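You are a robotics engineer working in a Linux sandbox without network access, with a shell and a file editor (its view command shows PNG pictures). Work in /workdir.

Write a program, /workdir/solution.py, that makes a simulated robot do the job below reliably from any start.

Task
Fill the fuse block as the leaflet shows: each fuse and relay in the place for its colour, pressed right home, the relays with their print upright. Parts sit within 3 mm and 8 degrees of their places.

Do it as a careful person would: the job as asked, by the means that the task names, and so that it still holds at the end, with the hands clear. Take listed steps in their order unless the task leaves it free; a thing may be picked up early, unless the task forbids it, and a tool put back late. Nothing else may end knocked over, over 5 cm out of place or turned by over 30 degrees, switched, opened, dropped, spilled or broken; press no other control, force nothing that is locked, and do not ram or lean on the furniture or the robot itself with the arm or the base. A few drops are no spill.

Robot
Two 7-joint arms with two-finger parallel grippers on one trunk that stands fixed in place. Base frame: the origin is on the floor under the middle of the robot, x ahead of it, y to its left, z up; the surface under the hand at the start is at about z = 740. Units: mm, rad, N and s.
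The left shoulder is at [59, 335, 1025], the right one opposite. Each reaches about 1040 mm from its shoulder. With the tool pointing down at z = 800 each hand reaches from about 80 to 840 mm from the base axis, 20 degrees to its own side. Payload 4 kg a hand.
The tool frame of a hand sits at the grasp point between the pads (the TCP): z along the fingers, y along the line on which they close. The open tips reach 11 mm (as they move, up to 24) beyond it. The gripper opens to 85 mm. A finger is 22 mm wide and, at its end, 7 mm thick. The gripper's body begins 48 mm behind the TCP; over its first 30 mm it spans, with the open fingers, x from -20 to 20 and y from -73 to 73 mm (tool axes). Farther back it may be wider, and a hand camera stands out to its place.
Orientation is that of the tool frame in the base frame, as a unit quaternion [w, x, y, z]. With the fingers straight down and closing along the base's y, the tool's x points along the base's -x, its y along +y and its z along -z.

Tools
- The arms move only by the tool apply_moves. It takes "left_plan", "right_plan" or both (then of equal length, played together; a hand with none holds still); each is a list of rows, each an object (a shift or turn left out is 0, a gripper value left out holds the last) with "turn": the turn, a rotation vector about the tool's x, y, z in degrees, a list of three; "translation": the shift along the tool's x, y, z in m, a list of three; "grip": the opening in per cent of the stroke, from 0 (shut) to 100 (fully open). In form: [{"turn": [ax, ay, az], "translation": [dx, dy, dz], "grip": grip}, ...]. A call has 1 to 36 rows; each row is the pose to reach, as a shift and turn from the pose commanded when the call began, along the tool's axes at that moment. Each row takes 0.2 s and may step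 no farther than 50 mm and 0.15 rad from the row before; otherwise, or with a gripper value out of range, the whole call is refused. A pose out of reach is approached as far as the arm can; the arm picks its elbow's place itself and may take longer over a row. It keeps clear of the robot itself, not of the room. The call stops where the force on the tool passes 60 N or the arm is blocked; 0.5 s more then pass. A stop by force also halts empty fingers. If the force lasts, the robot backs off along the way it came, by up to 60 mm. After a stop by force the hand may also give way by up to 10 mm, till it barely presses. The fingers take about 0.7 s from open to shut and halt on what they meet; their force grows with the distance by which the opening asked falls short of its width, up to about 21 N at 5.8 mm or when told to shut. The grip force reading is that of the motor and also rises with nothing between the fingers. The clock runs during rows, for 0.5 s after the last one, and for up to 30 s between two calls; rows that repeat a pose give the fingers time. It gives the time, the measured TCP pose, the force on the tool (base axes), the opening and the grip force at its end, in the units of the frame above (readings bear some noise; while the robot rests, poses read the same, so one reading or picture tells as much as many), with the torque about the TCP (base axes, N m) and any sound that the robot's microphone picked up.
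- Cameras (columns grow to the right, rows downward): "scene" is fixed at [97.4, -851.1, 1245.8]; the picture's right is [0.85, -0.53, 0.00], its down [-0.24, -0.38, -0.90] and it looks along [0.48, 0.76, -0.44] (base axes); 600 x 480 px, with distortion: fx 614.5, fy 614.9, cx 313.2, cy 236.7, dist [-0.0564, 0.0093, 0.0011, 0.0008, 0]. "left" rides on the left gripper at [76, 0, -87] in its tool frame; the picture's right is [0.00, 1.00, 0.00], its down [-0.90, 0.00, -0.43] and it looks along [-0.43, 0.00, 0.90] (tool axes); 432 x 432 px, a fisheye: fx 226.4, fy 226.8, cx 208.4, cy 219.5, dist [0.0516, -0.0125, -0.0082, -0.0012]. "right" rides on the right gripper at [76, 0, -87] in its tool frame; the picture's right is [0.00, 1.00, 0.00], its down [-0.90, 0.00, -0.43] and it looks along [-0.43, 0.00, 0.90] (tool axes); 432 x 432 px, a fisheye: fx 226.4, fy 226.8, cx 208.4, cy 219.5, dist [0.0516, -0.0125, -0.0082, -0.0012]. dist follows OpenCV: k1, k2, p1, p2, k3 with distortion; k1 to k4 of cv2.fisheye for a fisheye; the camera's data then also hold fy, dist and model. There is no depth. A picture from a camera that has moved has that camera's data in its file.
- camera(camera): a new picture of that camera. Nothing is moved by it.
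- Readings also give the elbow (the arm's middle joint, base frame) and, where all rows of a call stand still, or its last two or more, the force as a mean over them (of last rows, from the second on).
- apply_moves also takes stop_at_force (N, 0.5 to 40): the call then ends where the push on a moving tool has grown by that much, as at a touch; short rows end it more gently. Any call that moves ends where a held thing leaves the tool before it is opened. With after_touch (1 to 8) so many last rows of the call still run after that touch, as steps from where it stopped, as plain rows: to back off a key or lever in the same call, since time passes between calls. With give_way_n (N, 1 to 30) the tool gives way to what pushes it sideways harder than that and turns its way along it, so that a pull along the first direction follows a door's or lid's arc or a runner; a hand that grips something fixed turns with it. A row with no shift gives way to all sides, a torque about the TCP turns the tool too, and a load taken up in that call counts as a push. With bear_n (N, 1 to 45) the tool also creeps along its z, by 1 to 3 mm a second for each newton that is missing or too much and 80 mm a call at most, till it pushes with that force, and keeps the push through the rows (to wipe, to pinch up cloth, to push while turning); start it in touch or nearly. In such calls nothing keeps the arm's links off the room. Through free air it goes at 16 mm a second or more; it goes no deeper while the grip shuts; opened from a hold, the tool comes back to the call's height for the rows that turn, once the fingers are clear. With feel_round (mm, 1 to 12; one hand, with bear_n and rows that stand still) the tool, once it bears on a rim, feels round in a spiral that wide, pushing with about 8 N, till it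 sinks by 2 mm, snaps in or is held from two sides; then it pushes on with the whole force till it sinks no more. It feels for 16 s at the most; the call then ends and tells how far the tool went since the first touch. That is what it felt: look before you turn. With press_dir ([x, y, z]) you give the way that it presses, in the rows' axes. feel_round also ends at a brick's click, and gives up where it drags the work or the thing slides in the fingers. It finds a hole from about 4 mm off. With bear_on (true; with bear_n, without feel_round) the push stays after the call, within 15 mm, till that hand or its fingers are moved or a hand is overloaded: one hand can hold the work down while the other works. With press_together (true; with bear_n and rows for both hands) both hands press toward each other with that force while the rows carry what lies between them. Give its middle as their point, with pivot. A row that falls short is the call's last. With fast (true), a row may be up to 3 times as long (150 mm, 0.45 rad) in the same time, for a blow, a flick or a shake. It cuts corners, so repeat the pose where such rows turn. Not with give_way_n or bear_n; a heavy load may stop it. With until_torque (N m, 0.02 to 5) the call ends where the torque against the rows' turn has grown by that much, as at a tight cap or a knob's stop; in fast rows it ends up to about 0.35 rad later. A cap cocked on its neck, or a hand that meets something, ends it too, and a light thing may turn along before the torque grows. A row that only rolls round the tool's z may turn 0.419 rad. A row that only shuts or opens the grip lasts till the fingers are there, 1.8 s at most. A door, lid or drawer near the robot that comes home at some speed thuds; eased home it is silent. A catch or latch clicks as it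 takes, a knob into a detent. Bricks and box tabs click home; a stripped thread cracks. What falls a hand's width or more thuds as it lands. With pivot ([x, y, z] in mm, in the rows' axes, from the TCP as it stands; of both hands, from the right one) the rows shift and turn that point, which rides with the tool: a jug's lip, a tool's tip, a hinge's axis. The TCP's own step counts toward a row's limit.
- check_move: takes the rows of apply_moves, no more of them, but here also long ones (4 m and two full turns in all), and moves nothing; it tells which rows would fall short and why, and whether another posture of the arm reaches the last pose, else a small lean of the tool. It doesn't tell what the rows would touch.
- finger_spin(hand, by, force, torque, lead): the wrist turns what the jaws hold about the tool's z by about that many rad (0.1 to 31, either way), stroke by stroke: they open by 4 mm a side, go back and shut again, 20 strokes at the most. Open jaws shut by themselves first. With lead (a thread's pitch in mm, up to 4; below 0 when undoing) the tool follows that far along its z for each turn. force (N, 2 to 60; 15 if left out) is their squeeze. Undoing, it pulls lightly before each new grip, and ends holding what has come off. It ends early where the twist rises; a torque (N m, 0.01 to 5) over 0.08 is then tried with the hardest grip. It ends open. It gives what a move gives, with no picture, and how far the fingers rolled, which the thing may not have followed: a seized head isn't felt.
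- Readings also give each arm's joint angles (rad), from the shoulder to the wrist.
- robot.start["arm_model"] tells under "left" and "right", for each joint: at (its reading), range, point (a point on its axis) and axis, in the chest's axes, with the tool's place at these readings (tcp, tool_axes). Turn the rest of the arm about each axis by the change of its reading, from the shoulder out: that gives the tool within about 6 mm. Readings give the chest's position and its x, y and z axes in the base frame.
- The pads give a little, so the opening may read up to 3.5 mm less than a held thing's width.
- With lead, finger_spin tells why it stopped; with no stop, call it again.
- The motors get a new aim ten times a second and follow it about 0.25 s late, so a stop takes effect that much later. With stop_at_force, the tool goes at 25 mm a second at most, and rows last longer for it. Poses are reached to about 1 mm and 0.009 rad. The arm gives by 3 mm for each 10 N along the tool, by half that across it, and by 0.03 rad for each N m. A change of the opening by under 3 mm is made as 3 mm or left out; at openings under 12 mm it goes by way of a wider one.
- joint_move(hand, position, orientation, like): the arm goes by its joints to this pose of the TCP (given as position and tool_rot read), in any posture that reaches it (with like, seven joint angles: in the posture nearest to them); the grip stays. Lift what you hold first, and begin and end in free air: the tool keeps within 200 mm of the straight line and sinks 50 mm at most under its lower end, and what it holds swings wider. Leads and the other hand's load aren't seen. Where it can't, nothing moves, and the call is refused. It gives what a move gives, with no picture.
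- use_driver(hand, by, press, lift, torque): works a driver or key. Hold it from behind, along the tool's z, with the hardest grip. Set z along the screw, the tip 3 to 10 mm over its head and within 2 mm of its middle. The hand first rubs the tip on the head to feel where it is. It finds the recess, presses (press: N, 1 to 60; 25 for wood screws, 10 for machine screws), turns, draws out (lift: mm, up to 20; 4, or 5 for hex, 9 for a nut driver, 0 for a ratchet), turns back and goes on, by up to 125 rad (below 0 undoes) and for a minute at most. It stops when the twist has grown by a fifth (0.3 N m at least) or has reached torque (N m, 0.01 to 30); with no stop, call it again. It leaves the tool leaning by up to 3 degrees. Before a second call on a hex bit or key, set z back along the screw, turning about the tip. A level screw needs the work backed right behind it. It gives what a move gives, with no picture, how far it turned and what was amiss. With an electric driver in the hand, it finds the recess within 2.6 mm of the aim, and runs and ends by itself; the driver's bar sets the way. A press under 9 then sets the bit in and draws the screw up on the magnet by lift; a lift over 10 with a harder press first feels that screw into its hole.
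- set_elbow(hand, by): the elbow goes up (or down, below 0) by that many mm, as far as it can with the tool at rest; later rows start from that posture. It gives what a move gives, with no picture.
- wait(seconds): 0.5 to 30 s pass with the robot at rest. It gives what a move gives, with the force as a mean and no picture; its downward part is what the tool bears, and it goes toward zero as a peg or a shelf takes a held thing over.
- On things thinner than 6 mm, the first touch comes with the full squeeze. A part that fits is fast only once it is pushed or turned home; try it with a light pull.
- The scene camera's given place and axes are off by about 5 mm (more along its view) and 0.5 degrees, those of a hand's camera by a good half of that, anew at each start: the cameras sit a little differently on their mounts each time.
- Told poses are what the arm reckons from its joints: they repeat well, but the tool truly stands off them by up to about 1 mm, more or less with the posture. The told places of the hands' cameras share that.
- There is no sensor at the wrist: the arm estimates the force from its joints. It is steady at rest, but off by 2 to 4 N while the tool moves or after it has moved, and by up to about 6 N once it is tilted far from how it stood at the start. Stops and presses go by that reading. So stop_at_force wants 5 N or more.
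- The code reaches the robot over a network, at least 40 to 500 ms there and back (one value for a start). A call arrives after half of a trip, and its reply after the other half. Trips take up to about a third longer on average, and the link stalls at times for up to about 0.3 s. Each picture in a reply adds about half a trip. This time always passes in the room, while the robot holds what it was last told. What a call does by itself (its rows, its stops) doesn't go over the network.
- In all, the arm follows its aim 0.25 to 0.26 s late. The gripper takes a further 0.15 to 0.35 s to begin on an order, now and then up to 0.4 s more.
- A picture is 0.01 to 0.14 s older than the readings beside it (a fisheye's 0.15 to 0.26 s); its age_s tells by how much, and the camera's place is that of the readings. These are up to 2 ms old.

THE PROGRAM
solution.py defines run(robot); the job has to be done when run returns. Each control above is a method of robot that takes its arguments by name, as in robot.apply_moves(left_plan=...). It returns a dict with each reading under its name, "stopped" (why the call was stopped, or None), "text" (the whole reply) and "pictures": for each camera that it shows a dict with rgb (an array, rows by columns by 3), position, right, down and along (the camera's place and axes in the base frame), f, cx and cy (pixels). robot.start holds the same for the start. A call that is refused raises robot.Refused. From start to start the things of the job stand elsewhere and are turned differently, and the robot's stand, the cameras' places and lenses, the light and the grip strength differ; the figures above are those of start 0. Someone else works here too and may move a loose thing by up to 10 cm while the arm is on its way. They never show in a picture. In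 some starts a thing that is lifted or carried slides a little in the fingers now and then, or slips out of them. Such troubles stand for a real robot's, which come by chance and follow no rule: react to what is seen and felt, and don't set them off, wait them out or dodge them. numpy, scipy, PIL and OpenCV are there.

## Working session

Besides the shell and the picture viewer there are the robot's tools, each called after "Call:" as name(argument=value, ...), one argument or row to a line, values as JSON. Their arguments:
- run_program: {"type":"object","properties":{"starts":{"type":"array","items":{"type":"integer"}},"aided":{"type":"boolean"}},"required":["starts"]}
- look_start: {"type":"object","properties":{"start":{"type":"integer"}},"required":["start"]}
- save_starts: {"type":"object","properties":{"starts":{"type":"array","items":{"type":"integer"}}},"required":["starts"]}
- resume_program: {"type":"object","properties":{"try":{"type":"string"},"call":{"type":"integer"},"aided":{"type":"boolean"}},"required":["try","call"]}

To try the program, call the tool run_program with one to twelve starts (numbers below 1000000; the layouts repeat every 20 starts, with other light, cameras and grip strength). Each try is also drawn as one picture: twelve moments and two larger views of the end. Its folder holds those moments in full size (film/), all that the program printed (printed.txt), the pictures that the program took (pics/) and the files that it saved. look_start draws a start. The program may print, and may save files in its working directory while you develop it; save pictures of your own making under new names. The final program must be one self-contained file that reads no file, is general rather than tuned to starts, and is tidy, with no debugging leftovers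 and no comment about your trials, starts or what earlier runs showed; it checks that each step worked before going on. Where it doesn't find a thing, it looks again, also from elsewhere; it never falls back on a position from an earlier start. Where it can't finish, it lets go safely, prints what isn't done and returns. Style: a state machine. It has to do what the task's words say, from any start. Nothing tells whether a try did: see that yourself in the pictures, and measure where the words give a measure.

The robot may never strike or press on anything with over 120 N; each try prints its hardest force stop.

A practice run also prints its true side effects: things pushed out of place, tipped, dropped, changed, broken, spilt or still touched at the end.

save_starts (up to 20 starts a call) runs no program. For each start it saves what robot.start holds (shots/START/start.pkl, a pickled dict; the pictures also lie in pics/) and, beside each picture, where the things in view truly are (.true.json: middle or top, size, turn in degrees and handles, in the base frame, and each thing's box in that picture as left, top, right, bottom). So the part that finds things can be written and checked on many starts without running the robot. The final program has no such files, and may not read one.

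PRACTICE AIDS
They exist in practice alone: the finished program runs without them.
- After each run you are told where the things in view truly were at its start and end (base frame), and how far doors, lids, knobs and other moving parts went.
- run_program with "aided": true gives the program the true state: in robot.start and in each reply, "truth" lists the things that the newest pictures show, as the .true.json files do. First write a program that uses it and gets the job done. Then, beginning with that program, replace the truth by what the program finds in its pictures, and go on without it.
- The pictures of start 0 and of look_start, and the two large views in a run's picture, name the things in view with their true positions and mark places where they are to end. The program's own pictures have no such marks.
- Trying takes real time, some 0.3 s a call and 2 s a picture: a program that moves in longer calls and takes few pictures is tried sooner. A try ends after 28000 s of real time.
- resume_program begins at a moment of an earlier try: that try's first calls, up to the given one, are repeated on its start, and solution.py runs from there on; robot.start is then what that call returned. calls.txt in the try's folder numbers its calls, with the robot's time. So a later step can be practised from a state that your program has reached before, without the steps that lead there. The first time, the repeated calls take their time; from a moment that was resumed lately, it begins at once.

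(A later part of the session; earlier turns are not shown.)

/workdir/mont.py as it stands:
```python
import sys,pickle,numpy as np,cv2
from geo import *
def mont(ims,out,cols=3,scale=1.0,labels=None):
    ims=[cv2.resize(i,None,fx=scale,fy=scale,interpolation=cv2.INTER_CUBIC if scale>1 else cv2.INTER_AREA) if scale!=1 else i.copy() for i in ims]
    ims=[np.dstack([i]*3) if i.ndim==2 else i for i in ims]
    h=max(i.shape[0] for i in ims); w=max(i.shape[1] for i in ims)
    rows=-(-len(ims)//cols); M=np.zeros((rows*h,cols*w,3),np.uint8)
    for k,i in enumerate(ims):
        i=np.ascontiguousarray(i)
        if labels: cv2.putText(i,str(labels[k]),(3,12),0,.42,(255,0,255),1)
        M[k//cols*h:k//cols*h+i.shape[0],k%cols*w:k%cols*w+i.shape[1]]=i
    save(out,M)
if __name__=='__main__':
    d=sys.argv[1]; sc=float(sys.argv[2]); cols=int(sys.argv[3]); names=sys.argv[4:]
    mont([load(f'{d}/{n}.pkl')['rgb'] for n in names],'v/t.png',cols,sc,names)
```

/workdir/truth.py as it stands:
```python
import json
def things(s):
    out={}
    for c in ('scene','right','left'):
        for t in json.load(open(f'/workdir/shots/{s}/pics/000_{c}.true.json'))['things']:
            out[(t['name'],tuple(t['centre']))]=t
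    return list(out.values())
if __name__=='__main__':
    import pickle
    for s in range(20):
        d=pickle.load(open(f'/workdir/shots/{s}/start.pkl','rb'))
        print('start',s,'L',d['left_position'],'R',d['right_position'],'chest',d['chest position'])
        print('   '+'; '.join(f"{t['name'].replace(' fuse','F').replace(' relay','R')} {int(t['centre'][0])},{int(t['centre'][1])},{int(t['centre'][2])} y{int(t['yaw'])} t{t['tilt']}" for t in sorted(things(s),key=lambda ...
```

```bash
cd /workdir && cat src/p3_vision.py
```

```text
# ------------------------------------------------------------------ colours and edges

FUSE_HUES = {"yellow": 50.0, "green": 135.0, "orange": 22.0, "red": 0.0, "blue": 220.0}
RELAY_COLOURS = ("grey", "white")
TABLE_COLOUR = np.float32([1.06, 1.0, 0.88])


def kind_of(colour):
    return "relay" if colour in RELAY_COLOURS else "fuse"


def ramp(values, start, end):
    """0 at start, 1 at end and beyond."""
    return np.clip((values - start) / (end - start), 0, 1)


def blurred(image, sigma):
    return cv2.GaussianBlur(image, (0, 0), sigma)


def tint_of(colours):
    """Red and blue against green, as logarithms."""
    logs = np.log(np.asarray(colours, np.float32) + 2)
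    return logs[..., ::2] - logs[..., 1:2]


def table_tint(views, block):
    """The tint that the bare table has in these views, all of one camera."""
    points = plane_grid(block * Pose([0, 0, -BLOCK_HEIGHT]), (-210, -90), (-400, 400), 5.0)
    return np.median(np.vstack([tint_of(values[seen]) for values, seen in (view.sample(points) for view in views)]), 0)


class Sight:
    """What a view shows: how like each colour every pixel is, and which way its edges run."""

    def __init__(self, view, tint):
        self.view = view
        image = view.rgb.astype(np.float32)
        self.balanced = self._balance(blurred(image, 0.6), tint)
        self.likeness = {name: values * view.clear for name, values in self._likeness().items()}
        sharp = self._edges(image) * view.clear[..., None]
        self.edges = (blurred(sharp, 0.7), 2 * blurred(sharp, 1.8))

    def _balance(self, image, tint):
        """The picture in the light that falls on the table nearby."""
        table = (np.linalg.norm(tint_of(image) - tint, axis=-1) < 0.07) & (self.view.clear > 0)
        usual = np.exp([tint[0], 0, tint[1]]) * (np.median(image[table, 1]) if table.sum() > 500 else 130.0)
        weight = (table & (image[..., 1] > 0.5 * usual[1])).astype(np.float32)[..., None]
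        small = blurred(cv2.resize(np.dstack([image * weight, weight]), None, fx=0.25, fy=0.25,
                                   interpolation=cv2.INTER_AREA), 5)
        light = (small[..., :3] + 0.02 * usual) / (small[..., 3:] + 0.02)
        return image / cv2.resize(light.astype(np.float32), image.shape[1::-1]) * TABLE_COLOUR

    def _likeness(self):
        hue, saturation, value = cv2.split(cv2.cvtColor(self.balanced, cv2.COLOR_RGB2HSV))
        lit = ramp(value, 0.12, 0.25)

        def near(wanted, spread):
            return ramp(np.abs(wrap(hue - wanted)), 1.6 * spread, spread)

        like = {name: near(FUSE_HUES[name], spread) * ramp(saturation, least, least + 0.15) * lit
                for name, spread, least in (("yellow", 8, 0.33), ("green", 25, 0.2), ("red", 8, 0.25), ("blue", 20, 0.2))}
        like["orange"] = near(FUSE_HUES["orange"], 8) * ramp(saturation + 0.3 * value, 0.8, 0.95) * ramp(value, 0.3, 0.5)
        like["wood"] = near(27, 9) * ramp(saturation, 0.2, 0.3) * (1 - like["orange"])
        like["metal"] = ramp(saturation, 0.14, 0.08)
        like["grey"] = ramp(saturation, 0.13, 0.07) * ramp(value, 0.25, 0.45) * ramp(value, 1.25, 1.05)
        like["white"] = ramp(saturation, 0.17, 0.11) * ramp(value, 1.05, 1.2)
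        like["dark"] = ramp(value, 0.7, 0.45)
        return like

    @staticmethod
    def _edges(image):
        """Edge strength against its surroundings, as a vector at twice the gradient's angle."""
        bright = image.mean(-1, keepdims=True)
        channels = blurred(2.5 * image - 1.5 * bright, 0.6) / (blurred(bright, 3)[..., None] + 15)
        dx, dy = (cv2.Scharr(channels, cv2.CV_32F, *order) / 32 for order in ((1, 0), (0, 1)))
        energy = (dx * dx + dy * dy).mean(-1)
        doubled = np.dstack([(dx * dx - dy * dy).mean(-1), 2 * (dx * dy).mean(-1)])
        return doubled / np.sqrt((energy + 1e-8) * (blurred(energy, 2.5) + 0.015 ** 2))[..., None]

    def pick(self, image, pixels):
        return cv2.remap(image, pixels.astype(np.float32), None, cv2.INTER_LINEAR)

    def around(self, colour, point):
        """How like the colour the picture is in a ring just outside a part at this point."""
        radius = 26 * self.view.focal[0] / np.linalg.norm(point - self.view.camera.pos)
        ring = self.view.project(point) + radius * np.array([level(turn)[:2] for turn in range(0, 360, 15)])
        return float(self.pick(self.likeness[colour], ring[None]).mean())

    def shows(self, point, slant=1.0):
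        """Whether the point is in plain sight, at no more than this slant from below the camera."""
        way = point - self.view.camera.pos
        return math.hypot(*way[:2]) < -slant * way[2] and bool(self.view.sample(point[None, None])[1][0, 0])


# ------------------------------------------------------------------ models

class Model:
    """A thing made of boxes and flat metal pins. The first box is its body, which is coloured and hides what is behind."""

    def __init__(self, boxes, spacing=3.0, pins=()):
        self.boxes = [np.array(box, float) for box in (*boxes, *pins)]
        self.body = self.boxes[0]
        self.pin_box = np.array([np.min(pins, (0, 2)), np.max(pins, (0, 2))]).T if pins else None
        samples = []
        for box in self.boxes:
            for axis in np.flatnonzero(box[:, 1] > box[:, 0]):
                count = math.ceil(np.ptp(box[axis]) / spacing)
                marks = [sorted(set(ends)) for ends in box]
                marks[axis] = np.linspace(*box[axis], 2 * count + 1)[1::2]
                samples += [(*point, *np.eye(3)[axis] * np.ptp(box[axis]) / count) for point in itertools.product(*marks)]
        samples = np.unique(np.round(samples, 2), axis=0).astype(np.float32)
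        self.points, self.along = samples[:, :3], samples[:, 3:]
        self.lengths = np.linalg.norm(self.along, axis=1)
        self.inside = corners([low + (high - low) * np.array([0.12, 0.5, 0.88]) for low, high in self.body])
        self.metal = np.array([np.mean(pin, 1) + (0, 0, shift) for pin in pins for shift in (-1, 3)]).reshape(-1, 3)

    def hidden(self, points, eyes):
        """For each eye and point (in the model's frame), whether the body stands between them."""
        way = (eyes[:, None] - points + 1e-6).astype(np.float32).transpose(2, 0, 1)
        low, high = ((ends - points).T[:, None].astype(np.float32) / way for ends in (self.body + (0.3, -0.3)).T)
        return np.minimum(low, high).max(0).clip(0) < np.maximum(low, high).min(0)

    def evidence(self, colour, sights, places, rots, coarse=False):
        """For many poses at once: the length of edge found, the length in sight, and how well the colours fit."""
        count, edge_count = len(places), len(self.points)
        own = np.vstack([self.points, self.points + self.along / 4, self.inside, self.metal])
        world = places[:, None] + own @ rots.transpose(0, 2, 1)
        found, shown, paint, metal = np.zeros((4, count))
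        for sight in sights:
            camera = sight.view.camera.pos
            pixels = sight.view.project(world).astype(np.float32)
            starts, ends, inside, pins = np.split(pixels, np.cumsum([edge_count, edge_count, len(self.inside)]), 1)
            eyes = np.einsum("nji,nj->ni", rots, camera - places)
            du, dv = (ends - starts).transpose(2, 0, 1)
            squared = du * du + dv * dv + 1e-6
            edges = sight.pick(sight.edges[coarse], starts)
            weight = np.sqrt(squared) * ~self.hidden(self.points, eyes) * sight.pick(sight.view.clear, starts)
            weight *= 4 * np.linalg.norm(eyes, axis=1, keepdims=True) / sight.view.focal[0]
            found += (weight * (edges[..., 0] * (dv * dv - du * du) - edges[..., 1] * 2 * du * dv) / squared).sum(1)
            shown += weight.sum(1)
            paint += sight.pick(sight.likeness[colour], inside).mean(1)
            if len(self.metal):
                metal += ((sight.pick(sight.likeness["metal"], pins) - 0.4) * ~self.hidden(self.metal, eyes)).mean(1)
        return np.array([found, shown, paint, metal]) / len(sights)

    def score(self, colour, sights, places, rots, coarse=False):
        found, shown, paint, metal = self.evidence(colour, sights, places, rots, coarse)
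        return (found - 0.25 * shown) / (2 * np.ptp(self.body, 1).sum()) + paint + 0.15 * metal


def plates(middles, z_range):
    """Flat pins, each given as its middle's x and y and its sizes along them."""
    return [((x - size_x / 2, x + size_x / 2), (y - size_y / 2, y + size_y / 2), z_range)
            for x, y, size_x, size_y in middles]


# A part's frame lies in the middle of its body, with z toward the pins. In its socket x points to the far row.
PARTS = {"fuse": Model([((-14.5, 14.5), (-4, 4), (-10.8, 10.8))],
                       pins=plates([(-8.1, 0, 8, 0), (8.1, 0, 8, 0)], (10.8, 23.6))),
         "relay": Model([((-14, 14), (-14, 14), (-12.6, 12.6))],
                        pins=plates([(0, -8.4, 6.3, 0), (0, 8.4, 6.3, 0), (-8.4, 0, 6.3, 0), (8.4, 0, 0, 6.3)], (12.6, 24.4)))}
STANDS = [Model([((-length, length), (-26, 26), (0, 21))]
                + [((-length, length), (y, y), (21, 21)) for y in rails], spacing=6.0)
          for length, rails in ((92, (-13, -3.3, 3.3, 13)), (62, (-12.5, 12.5)))]


def climb(score, pose, steps, rounds=14):
    """The best pose near this one and its score, by trying ever finer shifts and turns.

    Each of the steps is a shift (mm) and a turn (degrees) in the base frame, about the pose's own place.
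    """
    random = np.random.default_rng(0)
    steps = np.asarray(steps, float)
    tries, size, best = 12 * len(steps), 1.0, -math.inf
    for _ in range(rounds):
        amounts = random.normal(size=(tries, len(steps))) * (random.random((tries, len(steps))) < 0.6)
        amounts[0] = 0
        moves = size * amounts @ steps
        places = pose.pos + moves[:, :3]
        rots = Rotation.from_rotvec(moves[:, 3:], degrees=True).as_matrix() @ pose.rot
        scores = score(places, rots)
        top = int(np.argmax(scores))
        pose, best = Pose(places[top], rots[top]), scores[top]
        size *= 0.6 if top == 0 else 0.9
    return pose, float(best)


SLIDING = np.diag([1.5, 1.5, 0, 0, 0, 4.0])[[0, 1, 5]]
FREE = np.diag([1.0, 1.0, 1.5, 5.0, 5.0, 3.0])


def nearest_sights(sights, point, count=6):
    """The sights that show this point best."""
    showing = [sight for sight in sights if sight.shows(point, 1.1)]
    return sorted(showing, key=lambda sight: np.linalg.norm(sight.view.camera.pos - point))[:count]


def likeness_from_above(sights, points, colours):
    """Mean likeness to each colour on a level grid, over the sights that look steeply onto it."""
    total = np.zeros((*points.shape[:2], len(colours)), np.float32)
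    weights = np.full(points.shape[:2], 0.3, np.float32)
    for sight in sights:
        camera = sight.view.camera.pos
        radius = camera[2] - points[0, 0, 2]
        weight = ramp(np.hypot(*(points - camera)[..., :2].transpose(2, 0, 1)), 1.1 * radius, 0.7 * radius)
        if not weight.any():
            continue
        window = ndimage.find_objects((weight > 0).astype(int))[0]
        pixels = sight.view.project(points[window])
        weight = weight[window] * sight.pick(sight.view.clear, pixels)
        weights[window] += weight
        total[window] += weight[..., None] * np.dstack([sight.pick(sight.likeness[name], pixels) for name in colours])
    return total / weights[..., None]


def find_stands(sights, area):
    """Model and pose of each wooden stand in an area, a level grid on the table at a 2 mm step."""
    wood = likeness_from_above(sights, area + (0, 0, 14), ["wood"])[..., 0] - 0.35
    guesses = []
    for model, yaw in itertools.product(STANDS, range(0, 180, 6)):
        local = np.abs(Pose(rot=about("z", yaw)).local(plane_grid(Pose(), (-112, 112), (-112, 112), 2.0)))
        outside = (local[..., :2] - model.body[:2, 1]).max(-1)
        kernel = np.select([outside < 0, outside < 12], [1 / (outside < 0).sum(), -0.4 / (outside < 0).sum()])
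        fit = cv2.filter2D(wood, -1, kernel.astype(np.float32), borderType=cv2.BORDER_REPLICATE)
        for cell in np.argwhere((fit > 0.25) & (fit == cv2.dilate(fit, np.ones((25, 25))))):
            guesses.append((fit[tuple(cell)] * model.body[0, 1] ** 0.3, model, Pose(area[tuple(cell)], about("z", yaw))))
    stands = []
    for _, model, pose in sorted(guesses, key=lambda guess: -guess[0]):
        if any(box_distance(other.local(pose(model.inside * (0.6, 0, 1))), taken.body).min() < 5 for taken, other in stands):
            continue
        seeing = nearest_sights(sights, pose.pos, 8)
        if seeing:
            stands.append(fit_stand(model, pose, seeing))
    return stands


def fit_stand(model, pose, sights):
    """Model and pose of the stand that lies about here; its edges tell which of the two kinds it is."""
    def settled(model, pose, size):
        return climb(lambda places, rots: model.score("wood", sights, places, rots, size > 1), pose,
                     SLIDING * (1, 1, 1, 1, 1, 0.3) * size, 8)[0]

    pose = settled(model, pose, 1.5)
    places = pose(np.outer(np.arange(-40, 41, 2), (1, 0, 0)))
    found, shown = np.array([each.evidence("wood", sights, places, np.tile(pose.rot, (len(places), 1, 1)))[:2]
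                             for each in STANDS]).transpose(1, 0, 2)
    kind, index = np.unravel_index(np.argmax(found - 0.25 * shown), found.shape)
    return STANDS[kind], settled(STANDS[kind], Pose(places[index], pose.rot), 0.5)


def box_distance(points, box):
    """Distance of points from a box, below zero inside it."""
    box = np.asarray(box, float)
    beyond = np.abs(points - box.mean(1)) - np.ptp(box, 1) / 2
    return np.linalg.norm(beyond.clip(0), axis=-1) + beyond.max(-1).clip(None, 0)


# ------------------------------------------------------------------ loose parts

PINS_DOWN = np.diag([1.0, -1.0, -1.0])
PINS_AHEAD = np.array([[0.0, 0, 1], [1, 0, 0], [0, 1, 0]])
# The ways in which a part can rest: its orientation, the turn after which it looks the same, and its least height.
ATTITUDES = {"fuse": [(about("y", 3) @ PINS_AHEAD, 360, 4.3), (PINS_DOWN, 180, 23.3),
                      (PINS_AHEAD @ about("z", 90), 360, 14.5)],
             "relay": [(PINS_AHEAD, 360, 14.0), (PINS_DOWN, 90, 24.4), (np.eye(3), 90, 12.6)]}
LEAST_SCORE = {"fuse": 0.65, "relay": 0.85}
SURE_SCORE = 1.15


class Part:
    """A loose fuse or relay, as last seen."""

    def __init__(self, colour, pose, score=0.0):
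        self.colour, self.kind, self.pose, self.score = colour, kind_of(colour), pose, score
        self.model = PARTS[self.kind]
        self.size = np.ptp(self.model.body, 1)

    @property
    def pins(self):
        return self.pose.rot[:, 2]


def fit_part(colour, sights, place, table, spread=6.0):
    """The part of this colour that lies about here, in whatever attitude."""
    kind = kind_of(colour)
    model, guesses = PARTS[kind], []
    shifts = np.linspace(-spread, spread, 2 * round(spread / 3) + 1)
    for attitude, period, least in ATTITUDES[kind]:
        heights = table + least + np.arange(0, 50, 4.5)
        heights = heights[(heights > place[2] - 8 - model.body[1, 1]) & (heights < place[2] + 9)][:4]
        if not len(heights):
            continue
        poses = [(place[0] + x, place[1] + y, z, yaw)
                 for x, y, z, yaw in itertools.product(shifts, shifts, heights, range(0, period, 15))]
        places, yaws = np.array(poses)[:, :3], np.array(poses)[:, 3]
        rots = Rotation.from_euler("z", yaws[:, None], degrees=True).as_matrix() @ attitude
        scores = model.score(colour, sights[:4], places, rots, coarse=True)
        for sector in range(0, period, 90):
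            top = np.argmax(np.where((yaws >= sector) & (yaws < sector + 90), scores, -math.inf))
            guesses.append((scores[top], Pose(places[top], rots[top])))
    guesses = sorted(guesses, key=lambda guess: -guess[0])[:5]
    return max((refine_part(Part(colour, pose), sights, table) for _, pose in guesses), key=lambda part: part.score)


def at_rest(part):
    """The orientation nearest to a part's own in which it can rest, and its middle's height over what it rests on."""
    attitude, _, least = max(ATTITUDES[part.kind], key=lambda way: np.abs(way[0][2]) @ np.abs(part.pose.rot[2]))
    up = np.abs(attitude[2]) * np.sign(part.pose.rot[2] + 1e-9)
    if part.kind == "fuse" and abs(up[1]) > 0.9:
        up[2] = attitude[2, 2]
    least = part.model.pin_box[2, 1] if up[2] < -0.9 else part.model.body[2, 1] if up[2] > 0.9 else least
    return turned_onto(part.pose.rot @ up, UP) @ part.pose.rot, least


def refine_part(part, sights, table):
    """The same part, fitted closely. It may lean or lie raised only where the pictures clearly say so."""
    outline = np.vstack([corners(box) for box in part.model.boxes])

    def score(places, rots, coarse=False):
        sunk = table - places[:, 2] - (rots[:, 2] @ outline.T).min(1)
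        return part.model.score(part.colour, sights, places, rots, coarse) - 0.05 * (sunk - 0.5).clip(0)

    pose, _ = climb(lambda places, rots: score(places, rots, True), part.pose, FREE * 1.3, 5)
    leaning, best = climb(score, pose, FREE * 0.7, 9)
    rot, least = at_rest(Part(part.colour, leaning))
    pose, level_best = climb(score, Pose(leaning.pos, rot), FREE[[0, 1, 2, 5]] * 0.6, 6)
    if level_best < best - 0.2 and turn_between(pose, leaning) > 5:
        pose, level_best = leaning, best
    if leaning.pos[2] < table + least + 6:
        ray = leaning.pos - np.mean([sight.view.camera.pos for sight in sights], 0)
        lowered = Pose(leaning.pos + ray * (table + least - leaning.pos[2]) / ray[2], rot)
        lying, lying_best = climb(score, lowered, SLIDING * 0.5, 6)
        if lying_best > level_best - 0.25:
            pose = lying
    return Part(part.colour, pose, best - 0.8 * np.mean([sight.around(part.colour, pose.pos) for sight in sights]))


def confirm_part(part, sights, table):
    """The part as these sights show it, at or close to its known place; None if it isn't there."""
    seen = refine_part(part, sights, table)
    if seen.score < max(0.8 * part.score, SURE_SCORE) or np.linalg.norm(seen.pose.pos - part.pose.pos) > 3:
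        seen = max(seen, fit_part(part.colour, sights, part.pose.pos, table, 9), key=lambda option: option.score)
    return seen if seen.score > np.clip(0.6 * part.score, LEAST_SCORE[part.kind], SURE_SCORE) else None


def fit_held(part, tool, held, sights):
    """A held part's pose in the tool's frame. It stays as reckoned unless it has clearly slid or turned between the pads."""
    reckoned = tool * held

    def score(places, rots, coarse=False):
        slid = np.linalg.norm(places - reckoned.pos, axis=1)
        return part.model.score(part.colour, sights, places, rots, coarse) - 0.01 * slid

    x, y, z = tool.rot.T
    steps = np.array([[*x, 0, 0, 0], [*z, 0, 0, 0], [0, 0, 0, *3 * y], [*0.3 * y, 0, 0, 0]])
    _, unmoved = climb(score, reckoned, 0.4 * steps, 4)
    pose, _ = climb(lambda places, rots: score(places, rots, True), reckoned, 2.5 * steps, 8)
    pose, best = climb(score, pose, 0.7 * steps, 10)
    if best < unmoved + 0.15:
        return held
    moved = tool.inverse() * pose
    return Pose(moved.pos * (1, 0, 1), moved.rot)


def find_roll(part, pose, sights):
    """By how much a relay's pose must be turned about its pins for them to match the sights, and how clear that is."""
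    scores = [climb(lambda places, rots: part.model.score(part.colour, sights, places, rots),
                    pose * Pose(rot=about("z", roll)), np.eye(6)[:3], 6)[1] for roll in range(0, 360, 90)]
    return 90 * int(np.argmax(scores)), float(np.diff(sorted(scores))[-1])


def find_parts(sights, area, wanted_area, counts, table):
    """The loose parts in an area, of each colour no more than its count."""
    found = []
    for colour, place, _ in sorted(colour_spots(sights, area, wanted_area, list(counts)), key=lambda spot: -spot[2]):
        seeing = nearest_sights(sights, place)
        sure = [part for part in found if part.score > SURE_SCORE]
        if (len(seeing) >= 2 and sum(part.colour == colour for part in sure) < counts[colour]
                and all(box_distance(part.pose.local(place), part.model.body) > 3 for part in sure)):
            found.append(fit_part(colour, seeing, place, table))
    parts = []
    for part in sorted(found, key=lambda part: -part.score):
        if (part.score > LEAST_SCORE[part.kind]
                and sum(other.colour == part.colour for other in parts) < counts[part.colour]
                and all(np.linalg.norm(other.pose.pos - part.pose.pos) > 9 for other in parts)):
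            parts.append(part)
    return parts


def colour_spots(sights, area, wanted_area, colours):
    """Places in space over an area (a level grid on the table, at a 2 mm step) that look like each colour."""
    heights = np.arange(4, 62, 7)
    layers = (likeness_from_above(sights, area + (0, 0, z), colours) for z in heights)
    volume = np.array([blurred(layer, 3.5) - blurred(layer, 14) for layer in layers])
    volume = volume.reshape(len(heights), *area.shape[:2], -1) * wanted_area[..., None]
    spots = []
    for index, colour in enumerate(colours):
        like, layer = volume[..., index].max(0), volume[..., index].argmax(0)
        cells = np.argwhere((like > 0.17) & (like == cv2.dilate(like, np.ones((15, 15)))))
        for row, column in sorted(cells, key=lambda cell: -like[tuple(cell)])[:6]:
            spots.append((colour, area[row, column] + (0, 0, heights[layer[row, column]]), like[row, column]))
    return spots
```

```bash
cd /workdir && cat rec.py dev.py tr.sh; ls runs | tail -30
```

```text
# ---- development recorder
import pickle, time, traceback, copy
np.set_printoptions(precision=1, suppress=True, linewidth=200)
def _strip(r):
    r = dict(r)
    if 'pictures' in r:
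        r['pictures'] = {c: {k: v for k, v in p.items() if k != 'rgb'} for c, p in r['pictures'].items()}
    r.pop('text', None)
    return r
NOTES = []
LIMIT = 420
RESUME = None
RELAYS_FIRST = 0
def note(*a):
    NOTES.append(' '.join(str(x) for x in a))
def _plain(x):
    if isinstance(x, Pose): return ('Pose', x.pos, x.rot)
    if isinstance(x, Part): return ('Part', x.colour, _plain(x.pose), x.score)
    if isinstance(x, Model): return ('Stand', STANDS.index(x))
    if isinstance(x, Arm): return ('Arm', x.hand)
    if isinstance(x, Grasp): return ('Grasp', *[_plain(v) for v in x])
    if isinstance(x, View): return None
    if isinstance(x, (list, tuple)): return ['L' if isinstance(x, list) else 'T'] + [_plain(v) for v in x]
    if isinstance(x, dict): return {k: _plain(v) for k, v in x.items()}
    return x
class Rec:
    def __init__(s, robot):
        s.r = robot; s.Refused = robot.Refused; s.start = robot.start; s.log = [('start', {}, _strip(robot.start))]; s.t = 0; s.n = 0; s.time = 0; s.states = []
    def __getattr__(s, name):
        def call(**kw):
            t = time.time(); s.n += 1
            try:
                r = getattr(s.r, name)(**kw)
            except s.Refused as e:
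                s.log.append((name, kw, {'refused': str(e)})); note(f'   [{s.n}] REFUSED', name, e); raise
            s.t += time.time() - t; s.time = r.get('time', s.time)
            s.log.append((name, kw, _strip(r)))
            if name != 'camera':
                h = kw.get('hand') or ('left' if 'left_plan' in kw else 'right')
                odd = [f'{k}={v}' for k, v in r.items() if not k.startswith(('left', 'right', 'chest', 'stop', 'time', 'text', 'truth', 'pictures'))]
                note(f'   [{s.n}]', name[:5], h[0], len(kw.get(h + '_plan', [])), *[k for k in kw if k in ('bear_n', 'stop_at_force')], 't', r['time'], 'p', r[h + '_position'], 'F', r[h + '_contact_force'], 'op', r[h + '_opening'],
                     'q', [round(x, 2) for x in r[h + '_joint angles']], (r['stopped'] or '')[:130], *odd)
            else:
                note(f'   [{s.n}] camera', kw['camera'])
            return r
        return call
_STATES = 'find_block calibrate read_leaflet survey search choose approach pick drag lay_down hand_over show inspect insert press verify check_all recover finish'.split()
def _wrap(name):
    f = getattr(Job, name)
    @functools.wraps(f)
    def g(self):
        snap = {k: _plain(v) for k, v in vars(self).items() if k not in ('readings', 'arms', 'robot')}
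        snap['arms'] = {h: (a.mount_error, _plain(a.aim), a.table, a.front, a.middle) for h, a in self.arms.items()}
        if REC.time > LIMIT and name != 'finish': raise RuntimeError('dev time limit')
        REC.states.append((name, REC.n, snap))
        what = ''
        if self.part: what = f'{self.part.colour} s{self.socket} at {self.part.pose.pos} pins {np.round(self.part.pins*10)} sc {self.part.score:.2f}'
        if name in ('approach', 'pick', 'drag'): what += f' {self.grasp.use} {self.grasp.hand} cost {self.grasp.cost:.1f} op {self.grasp.opening} h {heading(self.grasp.tool.rot[:,0]):.0f}'
        if self.holder: what += f' held {self.held.pos} {np.round(self.held.rot[:,2]*57)}'
        note(f'{name} t{REC.time} n{REC.n}', what if name not in ('choose',) else '')
        try:
            return f(self)
        except Trouble as e:
            note('TROUBLE', e); raise
    setattr(Job, name, g)
for _n in _STATES:
    if hasattr(Job, _n): _wrap(_n)
_run = run
def _unplain(x, arms):
    if isinstance(x, tuple) and x and isinstance(x[0], str):
        if x[0] == 'Pose': return Pose(x[1], x[2])
        if x[0] == 'Part': return Part(x[1], _unplain(x[2], arms), x[3])
        if x[0] == 'Stand': return STANDS[x[1]]
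        if x[0] == 'Arm': return arms[x[1]]
        if x[0] == 'Grasp': return Grasp(*[_unplain(v, arms) for v in x[1:]])
    if isinstance(x, list) and x and isinstance(x[0], str) and x[0] in 'LT':
        y = [_unplain(v, arms) for v in x[1:]]; return y if x[0] == 'L' else tuple(y)
    if isinstance(x, dict): return {k: _unplain(v, arms) for k, v in x.items()}
    return x
def resumed(rec):
    folder, n = RESUME
    log = pickle.load(open(f'/workdir/runs/{folder}/log.pkl', 'rb')); states = pickle.load(open(f'/workdir/runs/{folder}/states.pkl', 'rb'))
    R = dict(log[0][2])
    for name, kw, r in log[1:n + 1]:
        if name != 'camera': R.update(r)
    rec.start = R; rec.log = log[:n + 1]; rec.n = n; rec.time = R['time']; rec.states = [x for x in states if x[1] < n]
    name, _, snap = [x for x in states if x[1] == n][0]
    j = Job(rec)
    for k, v in snap.items():
        if k != 'arms' and hasattr(j, k): setattr(j, k, _unplain(v, j.arms))
    for h, (m, aim, t, fr, mid) in snap['arms'].items():
        a = j.arms[h]; a.mount_error, a.aim, a.table, a.front, a.middle = m, _unplain(aim, None), t, fr, mid
    for p in j.parts:
        if j.part and p.colour == j.part.colour and np.allclose(p.pose.pos, j.part.pose.pos): j.part = p
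    return j, name
if RELAYS_FIRST:
    _read = read_leaflet
    def read_leaflet(*a):
        todo = _read(*a)
        return todo and todo[-4:] + todo[:-4]
def run(robot):
    global REC
    REC = rec = Rec(robot); t = time.time(); c = time.process_time()
    try:
        if RESUME:
            job, name = resumed(rec)
            if 'experiment' in globals(): experiment(job)
            else:
                job.find_block = getattr(job, name); job.run()
        else:
            _run(rec)
    except Exception as e:
        if 'dev time' not in str(e): print(traceback.format_exc()[-900:]); note(traceback.format_exc())
    finally:
        pickle.dump(rec.log, open('log.pkl', 'wb')); pickle.dump(rec.states, open('states.pkl', 'wb')); open('notes.txt', 'w').write('\n'.join(NOTES))
        pickle.dump(RESUME, open('resume.pkl', 'wb'))
        print('calls', rec.n, 'sim', rec.time, 'real', round(time.time() - t), 'cpu', round(time.process_time() - c))
import pickle,glob,sys,time,os
import numpy as np, cv2
np.set_printoptions(precision=2,suppress=True,linewidth=200)
exec(''.join(open(f).read() for f in sorted(glob.glob('/workdir/src/p*.py'))))
from mont import mont
from geo import save
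from truth import things
def start(s):
    d=pickle.load(open(f'/workdir/shots/{s}/start.pkl','rb'))
    arms={h:Arm(None,h,d) for h in HANDS}
    return d,arms,{h:View(d['pictures'][h],arms[h]) for h in HANDS}
from PIL import Image
def runlog(folder):
    log=pickle.load(open(f'{folder}/log.pkl','rb'))
    files=sorted(f for f in glob.glob(f'{folder}/pics/*.png') if not os.path.basename(f).startswith('000_'))
    files.sort(key=lambda f:int(os.path.basename(f).split('_')[0]))
    k=0
    for c in log[0][2]['pictures']:
        log[0][2]['pictures'][c]['rgb']=np.array(Image.open(f'{folder}/pics/000_{c}.png').convert('RGB'))
    for name,kw,r in log[1:]:
        if name=='camera':
            r['pictures'][kw['camera']]['rgb']=np.array(Image.open(files[k]).convert('RGB')); k+=1
    return log
def runviews(folder):
    log=runlog(folder); R=dict(log[0][2]); arms={h:Arm(None,h,R) for h in HANDS}; V=[]
    for n,(name,kw,r) in enumerate(log):
        if name=='camera' and kw['camera']!='scene':
            v=View(r['pictures'][kw['camera']],arms[kw['camera']]); v.truth=r.get('truth'); v.call=n; V.append(v)
        else: R.update(r)
    return V
def folder(s): return f'/workdir/runs/{"010" if s<10 else "011"}_start{s}'
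def survey(s):
    V=runviews(folder(s)); c=pickle.load(open('/workdir/calib.pkl','rb'))[s]
    for v in V: v.correct(c[v.hand][2])
    return V,{h:Pose(c[h][0],c[h][1]) for h in HANDS}
def gam(im,g=.7): return (255*(np.clip(im,0,255)/255.)**g).astype('uint8')
COL=dict(table=(210,180,140),wood=(139,69,19),yellow=(220,190,0),green=(0,150,0),orange=(255,120,0),red=(255,0,0),blue=(0,0,255),grey=(0,0,0),white=(0,200,200))
def scatter(D,xr,yr,tick,size=520):
    im=np.full((size,size,3),255,'uint8')
    fx=lambda x:int((x-xr[0])/(xr[1]-xr[0])*size); fy=lambda y:int(size-(y-yr[0])/(yr[1]-yr[0])*size)
    for t in np.arange(-40,40)*tick:
        cv2.line(im,(fx(t),0),(fx(t),size),(220,)*3); cv2.line(im,(0,fy(t)),(size,fy(t)),(220,)*3)
        cv2.putText(im,f'{t:.1f}',(fx(t),size-3),0,.35,(0,0,0)); cv2.putText(im,f'{t:.1f}',(0,fy(t)),0,.35,(0,0,0))
    for k,(x,y) in D.items():
        for a,b in zip(x,y): cv2.circle(im,(fx(a),fy(b)),1,COL.get(k,(255,0,255)),-1)
    return im
def unplain(x,arms=None):
    if isinstance(x,tuple) and x and isinstance(x[0],str):
        if x[0]=='Pose': return Pose(x[1],x[2])
        if x[0]=='Part': return Part(x[1],unplain(x[2]),x[3])
        if x[0]=='Stand': return STANDS[x[1]]
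        if x[0]=='Arm': return arms[x[1]] if arms else x[1]
        if x[0]=='Grasp': return Grasp(*[unplain(v) for v in x[1:]])
    if isinstance(x,list) and x and isinstance(x[0],str) and x[0] in 'LT':
        y=[unplain(v,arms) for v in x[1:]]; return y if x[0]=='L' else tuple(y)
    if isinstance(x,dict): return {k:unplain(v,arms) for k,v in x.items()}
    return x
class Run:
    """a recorded try: views by call number, job state at any call"""
    def __init__(s,f):
        s.f=f if '/' in f else '/workdir/runs/'+f
        s.log=pickle.load(open(s.f+'/log.pkl','rb')); s.states=pickle.load(open(s.f+'/states.pkl','rb'))
        files=[x for x in glob.glob(f'{s.f}/pics/*.png') if not os.path.basename(x).startswith('000_')]
        files.sort(key=lambda x:int(os.path.basename(x).split('_')[0]))
        s.files=dict(zip([n for n,l in enumerate(s.log) if l[0]=='camera'],files))
    def readings(s,n):
        R=dict(s.log[0][2])
        for name,kw,r in s.log[1:n+1]:
            if name!='camera': R.update(r)
        return R
    def state(s,n): return [x for x in s.states if x[1]<n][-1]
    def job(s,n):
        class Rb: pass
        r=Rb(); r.start=s.readings(n); j=Job(r); snap=s.state(n)[2]
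        for k,v in snap.items():
            if k!='arms': setattr(j,k,unplain(v,j.arms))
        for h,(m,aim,t,fr,*mid) in snap['arms'].items(): a=j.arms[h]; a.mount_error,a.table,a.front,a.middle=m,t,fr,(mid or [0])[0]
        if j.part is not None:
            for i,p in enumerate(j.parts):
                if p.colour==j.part.colour and np.allclose(p.pose.pos,j.part.pose.pos): j.part=p
        return j
    def view(s,n,j=None):
        j=j or s.job(n); name,kw,r=s.log[n]; c=kw['camera']
        p=dict(r['pictures'][c],rgb=np.array(Image.open(s.files[n]).convert('RGB')))
        a=Arm(None,c,s.readings(n)); a.mount_error=j.arms[c].mount_error
        v=View(p,a); v.truth=r.get('truth'); v.call=n; return v
def zoom(v,point,r=45,k=4,parts=(),mask=False):
    c=np.round(v.project(point)).astype(int); rgb=v.rgb.copy()
    if mask: rgb[...,2][v.clear==0]=np.minimum(rgb[...,2][v.clear==0].astype(int)+60,255)
    im=cv2.resize(gam(cv2.getRectSubPix(rgb,(2*r+1,2*r+1),tuple(map(float,c))),.6),None,fx=k,fy=k,interpolation=cv2.INTER_CUBIC)
    for (model,pose),col in zip(parts,((255,0,255),(0,255,255),(0,255,0))):
        vis=~model.hidden(model.points,pose.local(v.camera.pos)[None])[0]
        for p in v.project(pose(model.points[vis])): cv2.circle(im,tuple(np.round(((p-(c-r)+.5)*k-.5)).astype(int)),1,col,-1)
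    return im
#!/bin/bash
# tr.sh folder pattern before after
grep -n -B${3:-8} -A${4:-3} -E "$2" /workdir/runs/$1/notes.txt | sed 's/the commanded pose is now the measured one//; s/apply //; s/stopped in row/row/; s/the force on the tool changed by as much as was asked/TOUCH/; s/the commanded pose now lie.*//' | cut -c1-${5:-230}
010_start3
010_start4
010_start5
010_start6
010_start7
010_start8
010_start9
011_start10
011_start11
011_start12
011_start13
011_start14
011_start15
011_start16
011_start17
011_start18
011_start19
012_start1
012_start19
012_start5
012_start9
013_start19
014_start0
014_start19
014_start2
014_start3
014_start4
014_start6
014_start7
014_start8
```

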